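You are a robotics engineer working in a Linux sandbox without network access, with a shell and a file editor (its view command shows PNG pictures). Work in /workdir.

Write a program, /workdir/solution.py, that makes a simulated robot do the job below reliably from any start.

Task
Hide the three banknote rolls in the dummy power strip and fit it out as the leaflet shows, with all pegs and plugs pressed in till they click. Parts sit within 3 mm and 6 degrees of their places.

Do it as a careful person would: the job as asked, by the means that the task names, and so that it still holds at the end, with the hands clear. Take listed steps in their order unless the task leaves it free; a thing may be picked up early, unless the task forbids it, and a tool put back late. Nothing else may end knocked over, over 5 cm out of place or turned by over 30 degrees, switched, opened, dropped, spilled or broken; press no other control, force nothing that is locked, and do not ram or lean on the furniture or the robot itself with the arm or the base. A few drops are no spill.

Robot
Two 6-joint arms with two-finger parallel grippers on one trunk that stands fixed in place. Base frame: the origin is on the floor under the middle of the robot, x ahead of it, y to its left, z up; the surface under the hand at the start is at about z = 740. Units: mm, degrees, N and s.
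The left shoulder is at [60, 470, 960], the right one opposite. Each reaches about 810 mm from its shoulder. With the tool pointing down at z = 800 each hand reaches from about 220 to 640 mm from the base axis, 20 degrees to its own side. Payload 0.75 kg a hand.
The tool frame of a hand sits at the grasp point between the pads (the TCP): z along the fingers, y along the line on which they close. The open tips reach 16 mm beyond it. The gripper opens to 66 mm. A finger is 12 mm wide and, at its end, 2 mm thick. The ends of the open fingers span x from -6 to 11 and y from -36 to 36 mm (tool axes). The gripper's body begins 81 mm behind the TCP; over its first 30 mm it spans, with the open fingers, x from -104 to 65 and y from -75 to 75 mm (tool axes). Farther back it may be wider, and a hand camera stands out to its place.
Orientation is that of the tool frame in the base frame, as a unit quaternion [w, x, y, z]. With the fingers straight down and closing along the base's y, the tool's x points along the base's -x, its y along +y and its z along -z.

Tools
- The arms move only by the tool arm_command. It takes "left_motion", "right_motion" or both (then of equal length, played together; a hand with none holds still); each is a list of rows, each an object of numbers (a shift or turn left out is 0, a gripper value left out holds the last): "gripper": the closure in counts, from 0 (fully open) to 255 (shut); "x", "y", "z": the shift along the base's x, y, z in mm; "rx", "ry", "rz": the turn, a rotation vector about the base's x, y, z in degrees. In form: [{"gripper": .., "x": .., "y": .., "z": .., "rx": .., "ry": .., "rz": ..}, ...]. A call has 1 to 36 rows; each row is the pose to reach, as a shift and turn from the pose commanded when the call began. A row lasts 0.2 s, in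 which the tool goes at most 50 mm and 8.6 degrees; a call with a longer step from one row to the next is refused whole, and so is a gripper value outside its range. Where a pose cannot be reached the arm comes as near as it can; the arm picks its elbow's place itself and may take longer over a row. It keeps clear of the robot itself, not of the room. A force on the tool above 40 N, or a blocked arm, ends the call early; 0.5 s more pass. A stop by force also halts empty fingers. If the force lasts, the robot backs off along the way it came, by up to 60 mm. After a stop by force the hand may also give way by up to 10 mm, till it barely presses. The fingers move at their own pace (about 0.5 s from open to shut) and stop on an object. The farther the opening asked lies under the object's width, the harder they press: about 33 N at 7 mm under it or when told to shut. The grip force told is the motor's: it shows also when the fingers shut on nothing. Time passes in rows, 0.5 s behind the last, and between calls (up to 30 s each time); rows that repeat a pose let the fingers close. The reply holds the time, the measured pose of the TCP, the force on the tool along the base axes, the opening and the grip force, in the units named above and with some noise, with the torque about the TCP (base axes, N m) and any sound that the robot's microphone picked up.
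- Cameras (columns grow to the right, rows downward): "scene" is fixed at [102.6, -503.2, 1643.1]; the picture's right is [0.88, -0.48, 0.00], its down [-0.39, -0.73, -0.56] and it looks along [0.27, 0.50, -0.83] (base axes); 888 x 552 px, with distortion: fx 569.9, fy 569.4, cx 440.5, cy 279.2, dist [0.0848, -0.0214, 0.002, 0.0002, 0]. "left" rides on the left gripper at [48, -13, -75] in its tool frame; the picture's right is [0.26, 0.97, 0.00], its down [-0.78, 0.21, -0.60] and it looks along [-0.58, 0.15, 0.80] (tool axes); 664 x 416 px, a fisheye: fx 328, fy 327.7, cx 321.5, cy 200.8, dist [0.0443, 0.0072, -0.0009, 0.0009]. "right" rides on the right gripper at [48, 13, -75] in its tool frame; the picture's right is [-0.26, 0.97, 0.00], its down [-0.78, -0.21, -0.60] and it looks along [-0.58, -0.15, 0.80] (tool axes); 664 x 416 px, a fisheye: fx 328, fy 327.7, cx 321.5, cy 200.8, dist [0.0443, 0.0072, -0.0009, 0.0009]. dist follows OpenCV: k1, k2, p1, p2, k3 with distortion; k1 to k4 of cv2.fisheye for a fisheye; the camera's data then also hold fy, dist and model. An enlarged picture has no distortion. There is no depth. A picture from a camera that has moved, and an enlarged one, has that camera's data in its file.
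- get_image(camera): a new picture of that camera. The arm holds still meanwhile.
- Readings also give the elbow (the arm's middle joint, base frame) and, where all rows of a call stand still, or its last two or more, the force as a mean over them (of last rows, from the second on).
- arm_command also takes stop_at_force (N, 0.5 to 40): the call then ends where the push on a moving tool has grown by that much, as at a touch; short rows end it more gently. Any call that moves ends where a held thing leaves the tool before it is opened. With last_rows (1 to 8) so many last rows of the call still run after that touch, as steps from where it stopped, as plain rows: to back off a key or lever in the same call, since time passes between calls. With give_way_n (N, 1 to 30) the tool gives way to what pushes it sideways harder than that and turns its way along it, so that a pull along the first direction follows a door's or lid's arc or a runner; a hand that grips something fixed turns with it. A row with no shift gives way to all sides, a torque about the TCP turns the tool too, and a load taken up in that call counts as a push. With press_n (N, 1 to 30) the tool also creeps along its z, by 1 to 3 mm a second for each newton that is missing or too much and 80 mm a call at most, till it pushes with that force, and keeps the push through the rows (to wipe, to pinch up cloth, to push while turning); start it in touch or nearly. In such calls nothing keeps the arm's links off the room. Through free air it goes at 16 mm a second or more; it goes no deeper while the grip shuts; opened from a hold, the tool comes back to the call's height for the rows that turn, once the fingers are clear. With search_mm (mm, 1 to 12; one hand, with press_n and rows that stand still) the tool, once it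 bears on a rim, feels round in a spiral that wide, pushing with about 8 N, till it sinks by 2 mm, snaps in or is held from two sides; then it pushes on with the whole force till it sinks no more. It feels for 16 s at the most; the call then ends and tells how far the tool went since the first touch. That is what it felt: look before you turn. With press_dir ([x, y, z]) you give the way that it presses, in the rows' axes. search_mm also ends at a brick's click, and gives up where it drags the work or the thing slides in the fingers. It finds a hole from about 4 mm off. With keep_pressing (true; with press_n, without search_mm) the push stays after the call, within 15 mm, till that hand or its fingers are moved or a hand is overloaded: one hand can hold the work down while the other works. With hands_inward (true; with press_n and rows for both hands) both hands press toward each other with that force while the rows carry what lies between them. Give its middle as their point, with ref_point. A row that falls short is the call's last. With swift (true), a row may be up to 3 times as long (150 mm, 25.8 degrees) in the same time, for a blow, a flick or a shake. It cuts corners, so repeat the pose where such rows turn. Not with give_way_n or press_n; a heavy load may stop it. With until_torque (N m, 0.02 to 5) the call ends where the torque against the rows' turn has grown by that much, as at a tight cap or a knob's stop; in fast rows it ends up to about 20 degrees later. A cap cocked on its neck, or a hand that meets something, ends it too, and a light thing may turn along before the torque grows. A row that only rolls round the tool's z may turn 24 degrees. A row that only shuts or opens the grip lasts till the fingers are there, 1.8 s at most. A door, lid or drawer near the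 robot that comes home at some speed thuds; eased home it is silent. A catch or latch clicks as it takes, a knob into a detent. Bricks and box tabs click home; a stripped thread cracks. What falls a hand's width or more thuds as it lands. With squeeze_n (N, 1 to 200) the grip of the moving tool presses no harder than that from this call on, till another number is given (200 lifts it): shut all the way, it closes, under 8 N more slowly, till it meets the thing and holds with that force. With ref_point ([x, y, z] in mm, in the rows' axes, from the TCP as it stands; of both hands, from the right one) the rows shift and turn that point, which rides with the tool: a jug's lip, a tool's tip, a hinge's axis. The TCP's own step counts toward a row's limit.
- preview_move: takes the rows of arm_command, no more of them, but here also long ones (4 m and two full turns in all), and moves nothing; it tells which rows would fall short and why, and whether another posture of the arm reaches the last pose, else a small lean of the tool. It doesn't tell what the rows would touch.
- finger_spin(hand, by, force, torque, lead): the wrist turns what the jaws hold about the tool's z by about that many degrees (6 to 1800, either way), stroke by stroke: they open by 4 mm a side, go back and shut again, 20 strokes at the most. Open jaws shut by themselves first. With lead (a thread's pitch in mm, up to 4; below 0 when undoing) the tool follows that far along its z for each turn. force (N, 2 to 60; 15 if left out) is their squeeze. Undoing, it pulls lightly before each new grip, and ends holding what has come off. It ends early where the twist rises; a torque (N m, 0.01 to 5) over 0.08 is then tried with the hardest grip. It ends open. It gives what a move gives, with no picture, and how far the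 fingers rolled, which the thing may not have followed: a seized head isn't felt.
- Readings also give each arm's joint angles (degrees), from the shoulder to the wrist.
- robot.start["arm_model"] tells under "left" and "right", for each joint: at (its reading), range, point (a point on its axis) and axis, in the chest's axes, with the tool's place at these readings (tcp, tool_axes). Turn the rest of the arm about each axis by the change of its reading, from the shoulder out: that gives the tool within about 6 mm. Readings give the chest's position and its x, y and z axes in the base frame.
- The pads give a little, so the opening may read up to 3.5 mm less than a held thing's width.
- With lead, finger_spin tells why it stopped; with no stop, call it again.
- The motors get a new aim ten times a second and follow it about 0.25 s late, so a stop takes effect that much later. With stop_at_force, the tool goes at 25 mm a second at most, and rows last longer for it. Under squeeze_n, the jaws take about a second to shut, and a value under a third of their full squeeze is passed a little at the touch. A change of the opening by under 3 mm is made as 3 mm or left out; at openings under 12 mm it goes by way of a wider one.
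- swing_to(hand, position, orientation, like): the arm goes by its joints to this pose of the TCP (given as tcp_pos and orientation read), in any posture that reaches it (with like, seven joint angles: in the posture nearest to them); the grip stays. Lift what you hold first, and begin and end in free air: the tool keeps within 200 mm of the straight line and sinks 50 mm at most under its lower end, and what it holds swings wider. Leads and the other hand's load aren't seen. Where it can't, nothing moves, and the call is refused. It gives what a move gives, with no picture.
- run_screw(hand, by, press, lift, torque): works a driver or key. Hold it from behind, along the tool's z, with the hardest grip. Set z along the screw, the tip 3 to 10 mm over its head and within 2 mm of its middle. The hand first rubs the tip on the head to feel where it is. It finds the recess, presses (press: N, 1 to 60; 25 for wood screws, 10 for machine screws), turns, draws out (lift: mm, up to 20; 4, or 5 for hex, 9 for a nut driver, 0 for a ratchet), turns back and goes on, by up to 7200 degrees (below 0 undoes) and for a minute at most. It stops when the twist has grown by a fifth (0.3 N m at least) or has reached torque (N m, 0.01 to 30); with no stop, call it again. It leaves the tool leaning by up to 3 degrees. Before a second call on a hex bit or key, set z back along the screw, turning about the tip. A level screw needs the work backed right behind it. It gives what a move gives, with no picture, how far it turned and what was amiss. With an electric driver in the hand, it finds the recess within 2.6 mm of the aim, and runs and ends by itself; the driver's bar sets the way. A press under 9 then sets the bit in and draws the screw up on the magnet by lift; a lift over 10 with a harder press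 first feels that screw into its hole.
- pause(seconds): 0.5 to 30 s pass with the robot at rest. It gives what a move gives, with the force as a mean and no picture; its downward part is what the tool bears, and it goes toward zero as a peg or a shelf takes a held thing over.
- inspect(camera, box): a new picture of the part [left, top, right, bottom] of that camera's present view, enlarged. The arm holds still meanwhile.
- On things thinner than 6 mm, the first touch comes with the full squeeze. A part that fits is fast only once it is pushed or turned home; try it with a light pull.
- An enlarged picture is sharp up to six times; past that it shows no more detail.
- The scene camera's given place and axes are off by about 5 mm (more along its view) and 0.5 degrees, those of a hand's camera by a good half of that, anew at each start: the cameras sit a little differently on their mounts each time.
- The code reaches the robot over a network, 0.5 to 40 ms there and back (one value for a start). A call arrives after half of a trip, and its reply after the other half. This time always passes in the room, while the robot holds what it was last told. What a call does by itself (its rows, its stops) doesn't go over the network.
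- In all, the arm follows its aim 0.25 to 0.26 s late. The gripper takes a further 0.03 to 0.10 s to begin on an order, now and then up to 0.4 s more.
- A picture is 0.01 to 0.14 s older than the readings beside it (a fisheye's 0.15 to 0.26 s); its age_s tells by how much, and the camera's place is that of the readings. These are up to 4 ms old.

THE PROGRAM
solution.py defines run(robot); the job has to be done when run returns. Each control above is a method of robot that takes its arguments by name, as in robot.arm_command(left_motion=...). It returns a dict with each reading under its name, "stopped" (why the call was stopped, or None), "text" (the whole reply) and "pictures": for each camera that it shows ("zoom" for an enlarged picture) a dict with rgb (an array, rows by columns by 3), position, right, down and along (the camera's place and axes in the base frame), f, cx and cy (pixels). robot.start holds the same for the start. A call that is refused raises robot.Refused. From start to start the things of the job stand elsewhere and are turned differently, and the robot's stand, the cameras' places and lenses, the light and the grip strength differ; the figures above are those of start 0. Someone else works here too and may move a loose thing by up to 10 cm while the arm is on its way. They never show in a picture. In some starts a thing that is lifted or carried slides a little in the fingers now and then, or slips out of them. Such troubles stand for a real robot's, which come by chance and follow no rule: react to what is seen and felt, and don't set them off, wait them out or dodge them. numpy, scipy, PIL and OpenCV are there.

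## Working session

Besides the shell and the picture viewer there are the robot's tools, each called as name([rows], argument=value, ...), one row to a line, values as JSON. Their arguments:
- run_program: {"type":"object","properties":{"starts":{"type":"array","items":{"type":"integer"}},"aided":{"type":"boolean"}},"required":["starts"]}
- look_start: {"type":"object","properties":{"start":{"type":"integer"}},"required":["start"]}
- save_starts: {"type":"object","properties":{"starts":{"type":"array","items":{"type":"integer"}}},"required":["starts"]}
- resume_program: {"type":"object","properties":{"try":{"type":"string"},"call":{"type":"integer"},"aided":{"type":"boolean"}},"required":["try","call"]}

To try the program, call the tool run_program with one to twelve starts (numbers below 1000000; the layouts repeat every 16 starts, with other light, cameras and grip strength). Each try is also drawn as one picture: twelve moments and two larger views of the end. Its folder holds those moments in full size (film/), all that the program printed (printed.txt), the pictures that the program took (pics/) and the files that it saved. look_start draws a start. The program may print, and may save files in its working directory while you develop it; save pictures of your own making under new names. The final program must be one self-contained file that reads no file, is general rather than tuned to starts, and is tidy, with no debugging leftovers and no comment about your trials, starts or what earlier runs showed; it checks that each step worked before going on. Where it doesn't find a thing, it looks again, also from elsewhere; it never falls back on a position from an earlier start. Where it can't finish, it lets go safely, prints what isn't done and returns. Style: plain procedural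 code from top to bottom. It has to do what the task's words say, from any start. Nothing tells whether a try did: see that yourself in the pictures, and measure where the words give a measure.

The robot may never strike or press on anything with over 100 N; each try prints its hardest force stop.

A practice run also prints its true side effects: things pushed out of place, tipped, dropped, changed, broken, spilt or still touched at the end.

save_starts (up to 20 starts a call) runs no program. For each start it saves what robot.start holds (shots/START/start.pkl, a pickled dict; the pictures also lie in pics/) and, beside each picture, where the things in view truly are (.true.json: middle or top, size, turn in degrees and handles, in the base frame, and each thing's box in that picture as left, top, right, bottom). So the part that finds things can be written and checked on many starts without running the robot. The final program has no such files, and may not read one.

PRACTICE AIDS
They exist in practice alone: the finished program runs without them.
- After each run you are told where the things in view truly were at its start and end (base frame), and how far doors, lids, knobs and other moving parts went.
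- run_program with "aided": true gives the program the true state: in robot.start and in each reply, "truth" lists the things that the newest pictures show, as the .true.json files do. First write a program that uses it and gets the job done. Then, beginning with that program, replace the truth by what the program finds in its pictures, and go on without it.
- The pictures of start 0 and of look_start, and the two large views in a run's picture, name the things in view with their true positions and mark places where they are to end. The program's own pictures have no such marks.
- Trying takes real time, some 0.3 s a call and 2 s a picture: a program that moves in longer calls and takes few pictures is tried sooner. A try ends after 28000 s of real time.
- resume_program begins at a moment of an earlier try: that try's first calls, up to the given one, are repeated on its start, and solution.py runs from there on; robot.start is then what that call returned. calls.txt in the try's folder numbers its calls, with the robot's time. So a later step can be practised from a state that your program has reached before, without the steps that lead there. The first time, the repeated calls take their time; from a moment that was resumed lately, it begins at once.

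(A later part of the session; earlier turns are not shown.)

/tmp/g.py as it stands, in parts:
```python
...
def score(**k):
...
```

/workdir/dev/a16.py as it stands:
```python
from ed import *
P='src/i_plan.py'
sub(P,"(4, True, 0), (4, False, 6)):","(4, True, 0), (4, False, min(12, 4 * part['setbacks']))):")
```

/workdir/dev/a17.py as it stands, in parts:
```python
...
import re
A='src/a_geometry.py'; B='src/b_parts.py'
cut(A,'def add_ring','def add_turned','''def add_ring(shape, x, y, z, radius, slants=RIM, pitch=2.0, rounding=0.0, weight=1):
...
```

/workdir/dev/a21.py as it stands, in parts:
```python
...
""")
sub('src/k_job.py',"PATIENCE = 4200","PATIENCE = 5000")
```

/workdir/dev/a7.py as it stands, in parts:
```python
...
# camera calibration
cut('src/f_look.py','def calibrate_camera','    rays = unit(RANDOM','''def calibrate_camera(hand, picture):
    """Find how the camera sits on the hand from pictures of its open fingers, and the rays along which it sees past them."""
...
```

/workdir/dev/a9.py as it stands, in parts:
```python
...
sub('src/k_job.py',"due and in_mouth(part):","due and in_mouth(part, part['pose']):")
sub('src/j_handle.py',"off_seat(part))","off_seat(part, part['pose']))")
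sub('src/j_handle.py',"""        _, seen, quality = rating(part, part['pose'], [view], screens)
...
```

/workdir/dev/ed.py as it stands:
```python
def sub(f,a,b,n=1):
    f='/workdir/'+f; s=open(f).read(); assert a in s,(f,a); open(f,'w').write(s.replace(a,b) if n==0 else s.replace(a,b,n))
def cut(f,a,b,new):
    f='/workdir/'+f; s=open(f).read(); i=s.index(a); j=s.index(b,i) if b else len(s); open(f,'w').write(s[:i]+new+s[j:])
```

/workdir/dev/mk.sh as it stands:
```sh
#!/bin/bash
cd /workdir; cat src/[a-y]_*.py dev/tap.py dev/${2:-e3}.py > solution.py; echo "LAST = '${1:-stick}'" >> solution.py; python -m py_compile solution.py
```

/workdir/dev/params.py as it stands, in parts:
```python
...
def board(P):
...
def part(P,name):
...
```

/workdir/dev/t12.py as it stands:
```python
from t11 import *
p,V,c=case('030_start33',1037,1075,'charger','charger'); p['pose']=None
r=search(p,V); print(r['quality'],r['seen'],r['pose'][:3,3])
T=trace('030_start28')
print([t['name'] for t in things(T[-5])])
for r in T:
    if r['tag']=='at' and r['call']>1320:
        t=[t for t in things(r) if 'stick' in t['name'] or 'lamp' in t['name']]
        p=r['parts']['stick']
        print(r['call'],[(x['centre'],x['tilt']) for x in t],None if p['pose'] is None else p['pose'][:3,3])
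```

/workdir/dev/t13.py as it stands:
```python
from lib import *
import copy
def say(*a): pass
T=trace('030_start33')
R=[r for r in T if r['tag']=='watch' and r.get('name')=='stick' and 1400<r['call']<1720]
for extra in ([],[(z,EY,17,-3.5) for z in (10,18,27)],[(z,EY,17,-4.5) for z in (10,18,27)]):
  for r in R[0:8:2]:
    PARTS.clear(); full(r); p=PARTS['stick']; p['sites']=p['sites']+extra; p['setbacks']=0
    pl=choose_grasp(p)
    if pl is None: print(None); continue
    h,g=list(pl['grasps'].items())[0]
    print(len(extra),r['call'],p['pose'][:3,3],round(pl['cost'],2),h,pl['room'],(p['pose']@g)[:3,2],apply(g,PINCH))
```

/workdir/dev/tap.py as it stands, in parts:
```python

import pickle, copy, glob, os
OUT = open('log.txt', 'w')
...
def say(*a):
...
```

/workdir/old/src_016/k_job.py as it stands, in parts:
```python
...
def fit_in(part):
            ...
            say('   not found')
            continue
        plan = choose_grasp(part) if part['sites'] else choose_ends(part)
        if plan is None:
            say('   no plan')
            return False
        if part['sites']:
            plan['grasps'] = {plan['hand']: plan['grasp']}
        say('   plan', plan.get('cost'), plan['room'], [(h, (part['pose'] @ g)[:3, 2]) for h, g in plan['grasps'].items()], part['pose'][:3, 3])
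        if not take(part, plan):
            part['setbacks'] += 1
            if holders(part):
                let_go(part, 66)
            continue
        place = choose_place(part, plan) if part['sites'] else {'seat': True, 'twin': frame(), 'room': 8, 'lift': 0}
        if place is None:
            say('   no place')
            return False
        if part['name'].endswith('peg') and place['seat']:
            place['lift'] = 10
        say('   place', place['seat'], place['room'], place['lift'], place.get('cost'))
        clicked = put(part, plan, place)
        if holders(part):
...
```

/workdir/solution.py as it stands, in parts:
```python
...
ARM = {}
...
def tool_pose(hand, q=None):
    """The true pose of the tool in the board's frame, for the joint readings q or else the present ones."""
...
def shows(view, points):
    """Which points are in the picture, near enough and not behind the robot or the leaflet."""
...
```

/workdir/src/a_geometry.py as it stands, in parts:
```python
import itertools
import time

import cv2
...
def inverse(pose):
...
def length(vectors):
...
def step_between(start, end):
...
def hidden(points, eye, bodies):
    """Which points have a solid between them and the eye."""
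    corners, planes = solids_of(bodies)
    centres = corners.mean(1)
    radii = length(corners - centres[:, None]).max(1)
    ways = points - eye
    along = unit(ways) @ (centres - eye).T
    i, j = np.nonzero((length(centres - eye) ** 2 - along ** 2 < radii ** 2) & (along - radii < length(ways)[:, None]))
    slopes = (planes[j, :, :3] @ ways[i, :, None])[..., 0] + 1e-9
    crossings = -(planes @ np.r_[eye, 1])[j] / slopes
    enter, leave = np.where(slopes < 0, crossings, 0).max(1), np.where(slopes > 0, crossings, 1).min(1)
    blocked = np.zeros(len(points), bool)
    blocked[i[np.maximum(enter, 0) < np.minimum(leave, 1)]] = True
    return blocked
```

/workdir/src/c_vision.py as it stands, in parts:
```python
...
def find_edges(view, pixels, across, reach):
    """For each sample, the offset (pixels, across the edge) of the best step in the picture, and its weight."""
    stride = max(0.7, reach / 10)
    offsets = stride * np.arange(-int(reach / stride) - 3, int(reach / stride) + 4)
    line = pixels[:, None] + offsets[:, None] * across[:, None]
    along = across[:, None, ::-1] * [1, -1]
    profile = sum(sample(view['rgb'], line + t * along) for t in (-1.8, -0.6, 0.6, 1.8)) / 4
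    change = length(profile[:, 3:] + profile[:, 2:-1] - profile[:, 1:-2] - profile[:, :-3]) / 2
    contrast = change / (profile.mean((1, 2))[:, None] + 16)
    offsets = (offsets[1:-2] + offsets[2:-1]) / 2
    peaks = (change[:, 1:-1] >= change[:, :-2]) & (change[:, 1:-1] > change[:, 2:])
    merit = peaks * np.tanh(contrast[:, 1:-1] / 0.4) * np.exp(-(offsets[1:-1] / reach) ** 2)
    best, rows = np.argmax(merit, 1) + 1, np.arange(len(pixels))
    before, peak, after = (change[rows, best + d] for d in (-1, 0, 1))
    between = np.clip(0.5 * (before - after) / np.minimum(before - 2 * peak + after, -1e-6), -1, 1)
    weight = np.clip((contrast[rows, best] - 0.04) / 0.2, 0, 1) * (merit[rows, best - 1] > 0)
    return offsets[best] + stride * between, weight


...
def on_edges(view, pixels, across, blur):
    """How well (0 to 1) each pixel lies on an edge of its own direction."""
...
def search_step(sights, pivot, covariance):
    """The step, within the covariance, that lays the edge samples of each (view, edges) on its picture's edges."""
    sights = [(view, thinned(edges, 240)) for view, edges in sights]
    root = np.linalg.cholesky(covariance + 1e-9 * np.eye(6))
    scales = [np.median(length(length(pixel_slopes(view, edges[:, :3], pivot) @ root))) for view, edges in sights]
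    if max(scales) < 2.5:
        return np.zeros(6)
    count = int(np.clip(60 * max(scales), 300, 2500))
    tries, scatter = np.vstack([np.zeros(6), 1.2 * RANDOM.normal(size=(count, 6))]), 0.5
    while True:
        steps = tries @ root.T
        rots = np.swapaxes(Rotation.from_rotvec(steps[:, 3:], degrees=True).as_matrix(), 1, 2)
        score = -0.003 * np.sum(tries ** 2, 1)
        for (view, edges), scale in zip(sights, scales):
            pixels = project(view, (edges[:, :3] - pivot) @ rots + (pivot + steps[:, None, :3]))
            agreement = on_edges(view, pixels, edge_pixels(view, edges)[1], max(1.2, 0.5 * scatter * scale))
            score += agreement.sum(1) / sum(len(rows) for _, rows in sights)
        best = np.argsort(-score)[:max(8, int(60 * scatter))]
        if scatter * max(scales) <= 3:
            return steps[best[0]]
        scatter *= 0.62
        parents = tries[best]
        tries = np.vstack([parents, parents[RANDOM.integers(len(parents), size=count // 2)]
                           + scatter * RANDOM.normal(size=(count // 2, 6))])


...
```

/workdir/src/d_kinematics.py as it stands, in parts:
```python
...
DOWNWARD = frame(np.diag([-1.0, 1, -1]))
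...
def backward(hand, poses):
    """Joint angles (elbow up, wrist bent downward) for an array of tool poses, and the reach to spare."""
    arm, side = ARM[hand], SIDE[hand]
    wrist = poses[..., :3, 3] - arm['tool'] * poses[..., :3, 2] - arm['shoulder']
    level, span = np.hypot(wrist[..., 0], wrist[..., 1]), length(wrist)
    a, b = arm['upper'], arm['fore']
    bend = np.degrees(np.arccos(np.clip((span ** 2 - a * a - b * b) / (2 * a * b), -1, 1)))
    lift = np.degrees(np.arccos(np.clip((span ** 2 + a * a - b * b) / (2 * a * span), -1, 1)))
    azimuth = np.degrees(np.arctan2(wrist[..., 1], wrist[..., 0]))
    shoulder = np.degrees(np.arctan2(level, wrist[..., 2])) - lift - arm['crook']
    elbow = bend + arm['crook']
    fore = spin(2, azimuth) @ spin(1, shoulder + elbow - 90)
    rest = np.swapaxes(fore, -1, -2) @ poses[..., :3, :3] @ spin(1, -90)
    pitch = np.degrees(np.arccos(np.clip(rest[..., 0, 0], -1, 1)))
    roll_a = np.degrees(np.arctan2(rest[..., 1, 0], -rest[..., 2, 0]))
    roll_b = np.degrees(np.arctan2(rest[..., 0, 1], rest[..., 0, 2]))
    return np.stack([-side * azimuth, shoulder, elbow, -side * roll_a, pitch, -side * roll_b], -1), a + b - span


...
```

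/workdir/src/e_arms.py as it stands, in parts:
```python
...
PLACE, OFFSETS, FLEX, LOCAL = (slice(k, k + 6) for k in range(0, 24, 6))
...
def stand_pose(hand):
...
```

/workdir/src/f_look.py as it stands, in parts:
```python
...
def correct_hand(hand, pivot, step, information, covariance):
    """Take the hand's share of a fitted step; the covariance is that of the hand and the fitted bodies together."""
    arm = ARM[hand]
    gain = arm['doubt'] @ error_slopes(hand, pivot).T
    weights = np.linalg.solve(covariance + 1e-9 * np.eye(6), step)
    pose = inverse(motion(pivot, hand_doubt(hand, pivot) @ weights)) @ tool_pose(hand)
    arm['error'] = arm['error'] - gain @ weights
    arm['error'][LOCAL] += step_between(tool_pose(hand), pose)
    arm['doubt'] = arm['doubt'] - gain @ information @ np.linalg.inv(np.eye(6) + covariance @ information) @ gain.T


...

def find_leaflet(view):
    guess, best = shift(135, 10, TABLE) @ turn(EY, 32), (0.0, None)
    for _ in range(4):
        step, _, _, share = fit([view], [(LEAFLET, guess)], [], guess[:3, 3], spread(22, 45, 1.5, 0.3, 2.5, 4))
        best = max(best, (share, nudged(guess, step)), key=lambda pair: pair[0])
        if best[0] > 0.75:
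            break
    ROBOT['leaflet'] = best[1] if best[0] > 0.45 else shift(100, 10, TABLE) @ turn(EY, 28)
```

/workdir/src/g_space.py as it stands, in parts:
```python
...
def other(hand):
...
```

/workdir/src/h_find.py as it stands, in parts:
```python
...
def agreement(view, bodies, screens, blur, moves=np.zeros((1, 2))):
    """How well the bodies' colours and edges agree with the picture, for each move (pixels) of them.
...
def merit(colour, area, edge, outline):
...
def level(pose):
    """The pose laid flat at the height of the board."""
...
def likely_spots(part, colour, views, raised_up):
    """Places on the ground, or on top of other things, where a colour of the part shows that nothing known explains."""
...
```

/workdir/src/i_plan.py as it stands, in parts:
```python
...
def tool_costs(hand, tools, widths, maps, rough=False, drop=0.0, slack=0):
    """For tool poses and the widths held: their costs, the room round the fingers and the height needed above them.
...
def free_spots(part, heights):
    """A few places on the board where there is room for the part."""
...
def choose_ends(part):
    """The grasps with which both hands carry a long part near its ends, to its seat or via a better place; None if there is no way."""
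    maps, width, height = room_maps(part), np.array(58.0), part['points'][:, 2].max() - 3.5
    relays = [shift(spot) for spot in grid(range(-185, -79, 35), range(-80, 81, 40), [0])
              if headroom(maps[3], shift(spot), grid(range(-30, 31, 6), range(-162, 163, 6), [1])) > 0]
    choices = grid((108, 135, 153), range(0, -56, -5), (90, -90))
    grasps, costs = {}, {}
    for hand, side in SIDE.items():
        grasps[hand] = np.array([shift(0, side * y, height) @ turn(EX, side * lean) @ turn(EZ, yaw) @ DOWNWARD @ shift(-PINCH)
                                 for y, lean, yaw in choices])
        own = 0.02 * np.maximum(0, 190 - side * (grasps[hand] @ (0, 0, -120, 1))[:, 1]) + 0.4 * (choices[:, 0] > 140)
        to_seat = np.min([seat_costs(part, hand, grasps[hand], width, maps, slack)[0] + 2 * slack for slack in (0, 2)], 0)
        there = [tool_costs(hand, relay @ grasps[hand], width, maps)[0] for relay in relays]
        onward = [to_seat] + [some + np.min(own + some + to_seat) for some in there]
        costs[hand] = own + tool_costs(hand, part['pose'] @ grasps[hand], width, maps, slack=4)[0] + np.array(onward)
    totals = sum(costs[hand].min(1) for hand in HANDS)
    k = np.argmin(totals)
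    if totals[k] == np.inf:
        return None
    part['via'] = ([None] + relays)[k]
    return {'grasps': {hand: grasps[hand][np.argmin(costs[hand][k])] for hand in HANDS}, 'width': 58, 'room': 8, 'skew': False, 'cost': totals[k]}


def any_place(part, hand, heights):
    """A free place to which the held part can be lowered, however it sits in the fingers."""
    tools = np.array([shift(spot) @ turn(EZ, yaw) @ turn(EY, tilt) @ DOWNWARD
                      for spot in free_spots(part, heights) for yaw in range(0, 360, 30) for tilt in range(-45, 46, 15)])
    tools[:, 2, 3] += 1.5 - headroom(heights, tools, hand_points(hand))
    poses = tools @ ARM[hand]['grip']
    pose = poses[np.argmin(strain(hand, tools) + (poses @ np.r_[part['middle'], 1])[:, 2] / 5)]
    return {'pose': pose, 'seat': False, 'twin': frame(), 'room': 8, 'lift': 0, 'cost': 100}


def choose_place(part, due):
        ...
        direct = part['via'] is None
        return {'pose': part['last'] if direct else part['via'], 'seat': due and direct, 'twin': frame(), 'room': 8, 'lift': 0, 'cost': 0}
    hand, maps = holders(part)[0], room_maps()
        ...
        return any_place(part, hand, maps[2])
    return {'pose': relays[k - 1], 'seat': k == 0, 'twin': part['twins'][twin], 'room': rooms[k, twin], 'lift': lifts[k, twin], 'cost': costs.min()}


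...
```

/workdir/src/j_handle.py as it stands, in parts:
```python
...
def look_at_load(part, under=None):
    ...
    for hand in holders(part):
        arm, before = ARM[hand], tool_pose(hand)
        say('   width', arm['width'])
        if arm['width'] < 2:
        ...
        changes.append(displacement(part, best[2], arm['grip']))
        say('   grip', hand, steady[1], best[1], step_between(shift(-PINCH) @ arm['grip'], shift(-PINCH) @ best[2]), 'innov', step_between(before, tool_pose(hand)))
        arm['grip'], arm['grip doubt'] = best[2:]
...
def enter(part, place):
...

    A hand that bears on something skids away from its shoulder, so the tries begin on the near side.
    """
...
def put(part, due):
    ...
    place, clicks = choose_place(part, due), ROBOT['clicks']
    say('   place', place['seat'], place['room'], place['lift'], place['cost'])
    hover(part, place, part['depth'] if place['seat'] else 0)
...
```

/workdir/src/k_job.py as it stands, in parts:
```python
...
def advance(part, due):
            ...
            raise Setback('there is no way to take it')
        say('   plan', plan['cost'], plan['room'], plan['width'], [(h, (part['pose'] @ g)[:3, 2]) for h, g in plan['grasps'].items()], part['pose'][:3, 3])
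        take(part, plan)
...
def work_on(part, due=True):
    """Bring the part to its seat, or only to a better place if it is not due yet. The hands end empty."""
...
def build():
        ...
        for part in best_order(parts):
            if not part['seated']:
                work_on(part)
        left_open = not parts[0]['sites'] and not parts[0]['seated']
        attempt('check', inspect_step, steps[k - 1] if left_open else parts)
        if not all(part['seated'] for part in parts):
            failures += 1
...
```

```bash
cd /workdir/dev; export OMP_NUM_THREADS=1; grep -n "backward(" ../src/*.py | cut -c1-170; cat > a22.py <<'E'
from ed import *
sub('src/a_geometry.py',"import itertools\nimport time\n",'''"""Hide three banknote rolls in a dummy power strip and fit it out as its leaflet shows.

Models of the board and of the parts are fitted to the cameras' pictures. That finds the parts, corrects the arms'
readings and shows how each part sits in the fingers. Each part is then taken, felt into its seat, pressed till it
clicks where it has to, and checked by eye before the next step begins.
"""
import itertools
''')
sub('dev/tap.py',"import pickle, copy, glob, os","import pickle, copy, glob, os, time")
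sub('src/i_plan.py',""", 'room': 8, 'skew': False, 'cost': totals[k]}""",""", 'room': 8, 'skew': False}""")
sub('src/i_plan.py',"""'room': 8, 'lift': 0, 'cost': 100}""","""'room': 8, 'lift': 0}""")
sub('src/i_plan.py',"""'room': 8, 'lift': 0, 'cost': 0}""","""'room': 8, 'lift': 0}""")
sub('src/i_plan.py',"""'lift': lifts[k, twin], 'cost': costs.min()}""","""'lift': lifts[k, twin]}""")
sub('src/j_handle.py',"""place['lift'], place['cost'])""","""place['lift'])""")
sub('src/k_job.py',"""say('   plan', plan['cost'],""","""say('   plan', plan.get('cost'),""")
sub('src/j_handle.py',"""        arm, before = ARM[hand], tool_pose(hand)
""","""        arm = ARM[hand]
""")
sub('src/j_handle.py',""", 'innov', step_between(before, tool_pose(hand)))""",""")""")
sub('src/k_job.py',"""            if not part['seated']:
                work_on(part)
""","""            if not part['seated']:
                work_on(part)
            if part['pose'] is None and failures < 2:
                break
""")
sub('src/f_look.py','''def find_leaflet(view):
''','''def find_leaflet(view):
    """Find the leaflet behind the board. Where it does not show, the hands keep clear of all that it could lean over."""
''')
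E
python a22.py; cat > final.sh <<'E'
#!/bin/bash
cd /workdir; cat src/[a-y]_*.py | grep -v '^ *\(say\|snapshot\|checkpoint\)(' > solution.py; python -m py_compile solution.py && wc solution.py
E
chmod +x final.sh; ./final.sh; python -m pyflakes ../solution.py; awk 'length>140' ../solution.py | wc -l;  awk 'length>120' ../solution.py | wc -l; cat > unused.py <<'E'
import ast,collections,re
s=open('/workdir/solution.py').read(); t=ast.parse(s)
loads=collections.Counter(n.id for n in ast.walk(t) if isinstance(n,ast.Name) and isinstance(n.ctx,ast.Load))
top=set()
for n in t.body:
    if isinstance(n,(ast.FunctionDef,ast.ClassDef)):
        assert n.name not in top,n.name
        top.add(n.name)
    elif isinstance(n,ast.Assign): top|={x.id for tg in n.targets for x in ast.walk(tg) if isinstance(x,ast.Name)}
print('unused top',[n for n in top if not loads[n]])
import builtins
for f in ast.walk(t):
    if isinstance(f,ast.FunctionDef):
        st={n.id for n in ast.walk(f) if isinstance(n,ast.Name) and isinstance(n.ctx,ast.Store)}|{a.arg for n in ast.walk(f) if isinstance(n,ast.arguments) for a in n.args+[x for x in (n.vararg,n.kwarg) if x]}
        ld={n.id for n in ast.walk(f) if isinstance(n,ast.Name) and isinstance(n.ctx,ast.Load)}
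        inner={n.name for n in ast.walk(f) if isinstance(n,(ast.FunctionDef,ast.ExceptHandler))}
        u=st-ld-{'_'}
        if u: print('unused in',f.name,u)
        und=ld-st-top-inner-set(dir(builtins))-{'np','cv2','itertools','ConvexHull','Rotation'}
        if und: print('undefined in',f.name,und)
        sh=st&top
        if sh: print('shadows in',f.name,sh)
keys=collections.Counter(re.findall(r"'([a-z_ ]+)'",s))
print([k for k,c in keys.items() if c==1 and ' ' not in k])
E
python unused.py
```

```text
../src/d_kinematics.py:55:def backward(hand, poses):
../src/e_arms.py:35:    true = backward(hand, inverse(stand_pose(hand)) @ nudged(pose, -ARM[hand]['error'][LOCAL]))[0]
../src/e_arms.py:171:            ARM[hand]['aim'] = ARM[hand]['joints'] if stopped else backward(hand, path[first:first + 36][-1])[0]
../src/g_space.py:75:    q = backward(hand, inverse(stand_pose(hand)) @ poses)[0]
  2468  15822 121175 solution.py
6
83
unused top ['run']
shadows in hidden {'enter'}
shadows in find_edges {'merit'}
shadows in search_step {'agreement'}
shadows in backward {'level'}
shadows in placed_parts {'other'}
shadows in screens_for {'other'}
shadows in route {'level'}
shadows in likely_spots {'other'}
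shadows in is_vacant {'other'}
shadows in cost_after {'other'}
shadows in make_room {'other'}
shadows in clear_the_way {'other'}
undefined in goals {'part', 'grasps'}
undefined in goals {'best', 'top', 'part', 'hand', 'tools'}
undefined in gap {'part'}
shadows in gap {'other'}
['down', 'along', 'position', 'fy', 'cx', 'cy', 'fisheye', 'radial', 'arm_model', 'point', 'at', 'tcp', '_orientation', '_tcp_pos', '_ft_force', '_moment', 'x', 'y', 'z', 'rx', 'ry', 'rz', 'text', 'heard', 'snap', 'click', 'gripper', 'stopped', 'check', 'start', 'parking']
python3.13: No module named pyflakes
```

```bash
cd /workdir/dev; export OMP_NUM_THREADS=1; grep -n "other(\|[^_a-z]level(" ../src/*.py | cut -c1-190; awk 'length>138 {print FILENAME": "$0}' ../src/*.py | grep -v "say("
```

```text
../src/g_space.py:131:def other(hand):
../src/h_find.py:55:def level(pose):
../src/h_find.py:231:        guesses = [shift(offset) @ level(homes[0]) for offset in grid(range(-75, 76, 25), range(-100, 101, 25), [0])]
../src/h_find.py:273:    there = tool_pose(other(hand))[:3, 3]
../src/h_find.py:275:        park(other(hand))
../src/e_arms.py:             costs = length((moves @ slopes.T - wanted) * (1, 1, 0.5)) ** 2 + 0.15 * length(moves * length(slopes.T)) + 0.002 * length(offsets) ** 2 / (1 + length(wanted))
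../src/e_arms.py:         rocks = [motion(apply(poses[-1], spot), np.r_[0, 0, 0, 2.5 * np.cos(a), 2.5 * np.sin(a), 0]) @ poses[-1] for a in np.arange(14) / 2]
../src/g_space.py:     poses = np.array([shift(point) @ turn(EZ, yaw) @ turn(EY, -tilt) @ DOWNWARD for yaw in range(0, 360, 20) for tilt in range(-50, 51, 10)])
../src/h_find.py:         pairs = sorted((pair for colour in part['colours'] for pair in likely_spots(part, colour, views, raised_up)), key=lambda pair: -pair[0])
../src/i_plan.py:     return np.array([shift(spot) @ turn(EZ, yaw) @ rest for spot in free_spots(part, heights) for rest in rests for yaw in range(0, 360, 30)])
../src/i_plan.py:     there = {hand: np.concatenate([tool_costs(hand, some[:, None, None] @ grasps.astype(np.float32), widths[:, None], maps[2:3], True)[0].min(-1)
../src/j_handle.py: TRIES = ((0.3, 0, 0), (0.7, 0, 0), (0.8, 0.6, 5), (0.8, -0.6, -5), (1.3, 0, 10), (0, 0, -10), (0.8, 1.1, 15), (0.8, -1.1, -15), (-0.5, 0, 0))
```

```bash
cd /workdir/dev; export OMP_NUM_THREADS=1; cat > a23.py <<'E'
from ed import *
sub('src/g_space.py','def other(hand):','def other_hand(hand):')
sub('src/h_find.py','other(hand)','other_hand(hand)',0)
sub('src/h_find.py','def level(pose):','def laid_flat(pose):')
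sub('src/h_find.py','@ level(homes[0])','@ laid_flat(homes[0])')
sub('src/d_kinematics.py','for an array of tool poses, and the reach to spare."""','for an array of tool poses."""')
sub('src/d_kinematics.py','-side * roll_b], -1), a + b - span','-side * roll_b], -1)')
sub('src/e_arms.py',"-ARM[hand]['error'][LOCAL]))[0]","-ARM[hand]['error'][LOCAL]))")
sub('src/e_arms.py',"path[first:first + 36][-1])[0]","path[first:first + 36][-1])")
sub('src/g_space.py',"inverse(stand_pose(hand)) @ poses)[0]","inverse(stand_pose(hand)) @ poses)")
sub('src/a_geometry.py',"enter, leave = np.where","first, last = np.where")
sub('src/a_geometry.py',"np.maximum(enter, 0) < np.minimum(leave, 1)","np.maximum(first, 0) < np.minimum(last, 1)")
sub('src/c_vision.py',"    merit = peaks *","    score = peaks *")
sub('src/c_vision.py',"np.argmax(merit, 1) + 1","np.argmax(score, 1) + 1")
sub('src/c_vision.py',"(merit[rows, best - 1] > 0)","(score[rows, best - 1] > 0)")
sub('src/c_vision.py',"agreement = on_edges(","matches = on_edges(")
sub('src/c_vision.py',"score += agreement.sum(1)","score += matches.sum(1)")
sub('src/e_arms.py',"""** 2 + 0.15 * length(moves * length(slopes.T)) + 0.002 * length(offsets) ** 2 / (1 + length(wanted))
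""","""** 2 + 0.15 * length(moves * length(slopes.T))
            costs += 0.002 * length(offsets) ** 2 / (1 + length(wanted))
""")
sub('src/e_arms.py',"""2.5 * np.sin(a), 0]) @ poses[-1] for a in np.arange(14) / 2]""","""2.5 * np.sin(a), 0]) @ poses[-1]
                 for a in np.arange(14) / 2]""")
sub('src/g_space.py',"""@ DOWNWARD for yaw in range(0, 360, 20) for tilt""","""@ DOWNWARD
                      for yaw in range(0, 360, 20) for tilt""")
sub('src/h_find.py',"""        pairs = sorted((pair for colour in part['colours'] for pair in likely_spots(part, colour, views, raised_up)), key=lambda pair: -pair[0])
""","""        pairs = [pair for colour in part['colours'] for pair in likely_spots(part, colour, views, raised_up)]
        pairs.sort(key=lambda pair: -pair[0])
""")
sub('src/i_plan.py',"""@ rest for spot in free_spots(part, heights) for rest""","""@ rest
                     for spot in free_spots(part, heights) for rest""")
sub('src/i_plan.py',"""    there = {hand: np.concatenate([tool_costs(hand, some[:, None, None] @ grasps.astype(np.float32), widths[:, None], maps[2:3], True)[0].min(-1)
""","""    grasps = grasps.astype(np.float32)
    there = {hand: np.concatenate([tool_costs(hand, some[:, None, None] @ grasps, widths[:, None], maps[2:3], True)[0].min(-1)
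""")
sub('src/j_handle.py',"(1.3, 0, 10), (0, 0, -10), (0.8, 1.1, 15)","(1.3, 0, 10), (0, 0, -10),\n         (0.8, 1.1, 15)")
E
python a23.py && ./final.sh && python unused.py && python t13.py | head -3 && python t12.py | head -3; grep -n "say\|snapshot\|checkpoint\|open(\|truth\|pickle" ../solution.py; grep -n "^ *#" ../solution.py
```

```text
  2475  15816 121264 solution.py
unused top ['run']
undefined in goals {'grasps', 'part'}
undefined in goals {'top', 'part', 'tools', 'best', 'hand'}
undefined in gap {'part'}
['down', 'along', 'position', 'fy', 'cx', 'cy', 'fisheye', 'radial', 'arm_model', 'point', 'at', 'tcp', '_orientation', '_tcp_pos', '_ft_force', '_moment', 'x', 'y', 'z', 'rx', 'ry', 'rz', 'text', 'heard', 'snap', 'click', 'gripper', 'stopped', 'check', 'start', 'parking']
0 1411 [ -90.17 -458.67   -3.48] 3.65 right 8 [ 0.01  0.04 -1.  ] [ 3.45 -0.   18.61]
0 1443 [-180.65 -187.96    4.59] 1.7 left 8 [-0.01 -0.5  -0.86] [ 3.03  0.   19.75]
0 1475 [-170.58 -153.51    4.7 ] 3.62 right 8 [-0.05  0.04 -1.  ] [ 3.5  0.  18. ]
030_start33 charger 16 [1039] true [ 137. -331.    5.] -97.0 90 last None setbacks 0
0.640025910637004 0.9989545635255249 [ 146.5  -332.7     5.15]
['blue banknote roll', 'blue banknote roll', 'blue banknote roll', 'socket deck', 'switch insert', 'red socket insert', 'yellow socket insert', 'green socket insert', 'blue socket insert', 'face frame', 'locking peg', 'locking peg', 'phone charger', 'mains adaptor', 'night light', 'mosquito repeller']
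14:# ---------------------------------------------------------------- frames
15:# Lengths are in mm and angles in degrees. A pose is a 4 x 4 matrix; a step is a shift and a rotation vector.
77:# ---------------------------------------------------------------- shapes
78:# A shape has convex solids, which hide and collide, and samples of its edges, of its turned outlines
79:# and of its coloured faces, which are compared with pictures. A body is a shape with a pose.
81:# Mean and spread of log(red / green), log(blue / green) and log(brightness), each less that of the board.
210:# ---------------------------------------------------------------- the things of the job
211:# All places are given in the board's frame, which lies on the board's surface under the middle of the
212:# strip's base, with y along the strip toward its dark end.
465:# ---------------------------------------------------------------- cameras and edge fitting
682:# ---------------------------------------------------------------- arm kinematics
767:# ---------------------------------------------------------------- where the hands truly are
768:# The readings err by the stand's place, by joint offsets, by the joints' flex under gravity and by a small
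769:# local rest. A Kalman filter learns these errors from every picture of a hand's camera.
865:# ---------------------------------------------------------------- moving the arms
866:# A joint stays put until its aim leads it by more than its friction, so each aim is set that much ahead.
1021:# ---------------------------------------------------------------- pushing
1022:# Under a push each joint lags behind its aim, and it bends a little more than its reading shows.
1069:# ---------------------------------------------------------------- looking
1070:# A part is a dict of its shape, its pose (None while it is lost) and the covariance of that pose.
1228:# ---------------------------------------------------------------- free space
1371:# ---------------------------------------------------------------- finding the parts
1754:# ---------------------------------------------------------------- choosing grasps
1755:# A grasp is the tool's pose in the part's frame. Where no one grasp serves both to take a part and to seat it,
1756:# the part is put down on the way, turned or within the other hand's reach, and taken anew.
1963:# ---------------------------------------------------------------- taking a part
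1964:# Long parts are carried by both hands. Each hand keeps its own estimate (grip) of the part's pose in it.
2112:# ---------------------------------------------------------------- putting it in its place
2113:# The hands steer the lowest point of the part, as that is what has to find its way in.
2115:# How far toward the shoulder and across each try is aimed, and by how much a round plug is twisted for it.
2278:# ---------------------------------------------------------------- the job
```

```bash
cd /workdir/dev; cat > a24.py <<'E'
from ed import *
sub('src/j_handle.py','TRIES','AIMS',0)
sub('src/j_handle.py',"# How far toward the shoulder and across each try is aimed, and by how much a round plug is twisted for it.","# For each approach to a seat: how far it is aimed toward the shoulder and across, and how far a round plug is twisted.")
sub('src/j_handle.py',"\n         (0.8, 1.1, 15)","\n        (0.8, 1.1, 15)")
sub('src/j_handle.py',"so the tries begin on the near side","so the first aims lie on the near side")
E
python a24.py && ./final.sh && mkdir -p ../old && cp -r ../src ../old/src_final1 && cp ../solution.py ../old/final1.py
```

```text
  2475  15819 121276 solution.py
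```

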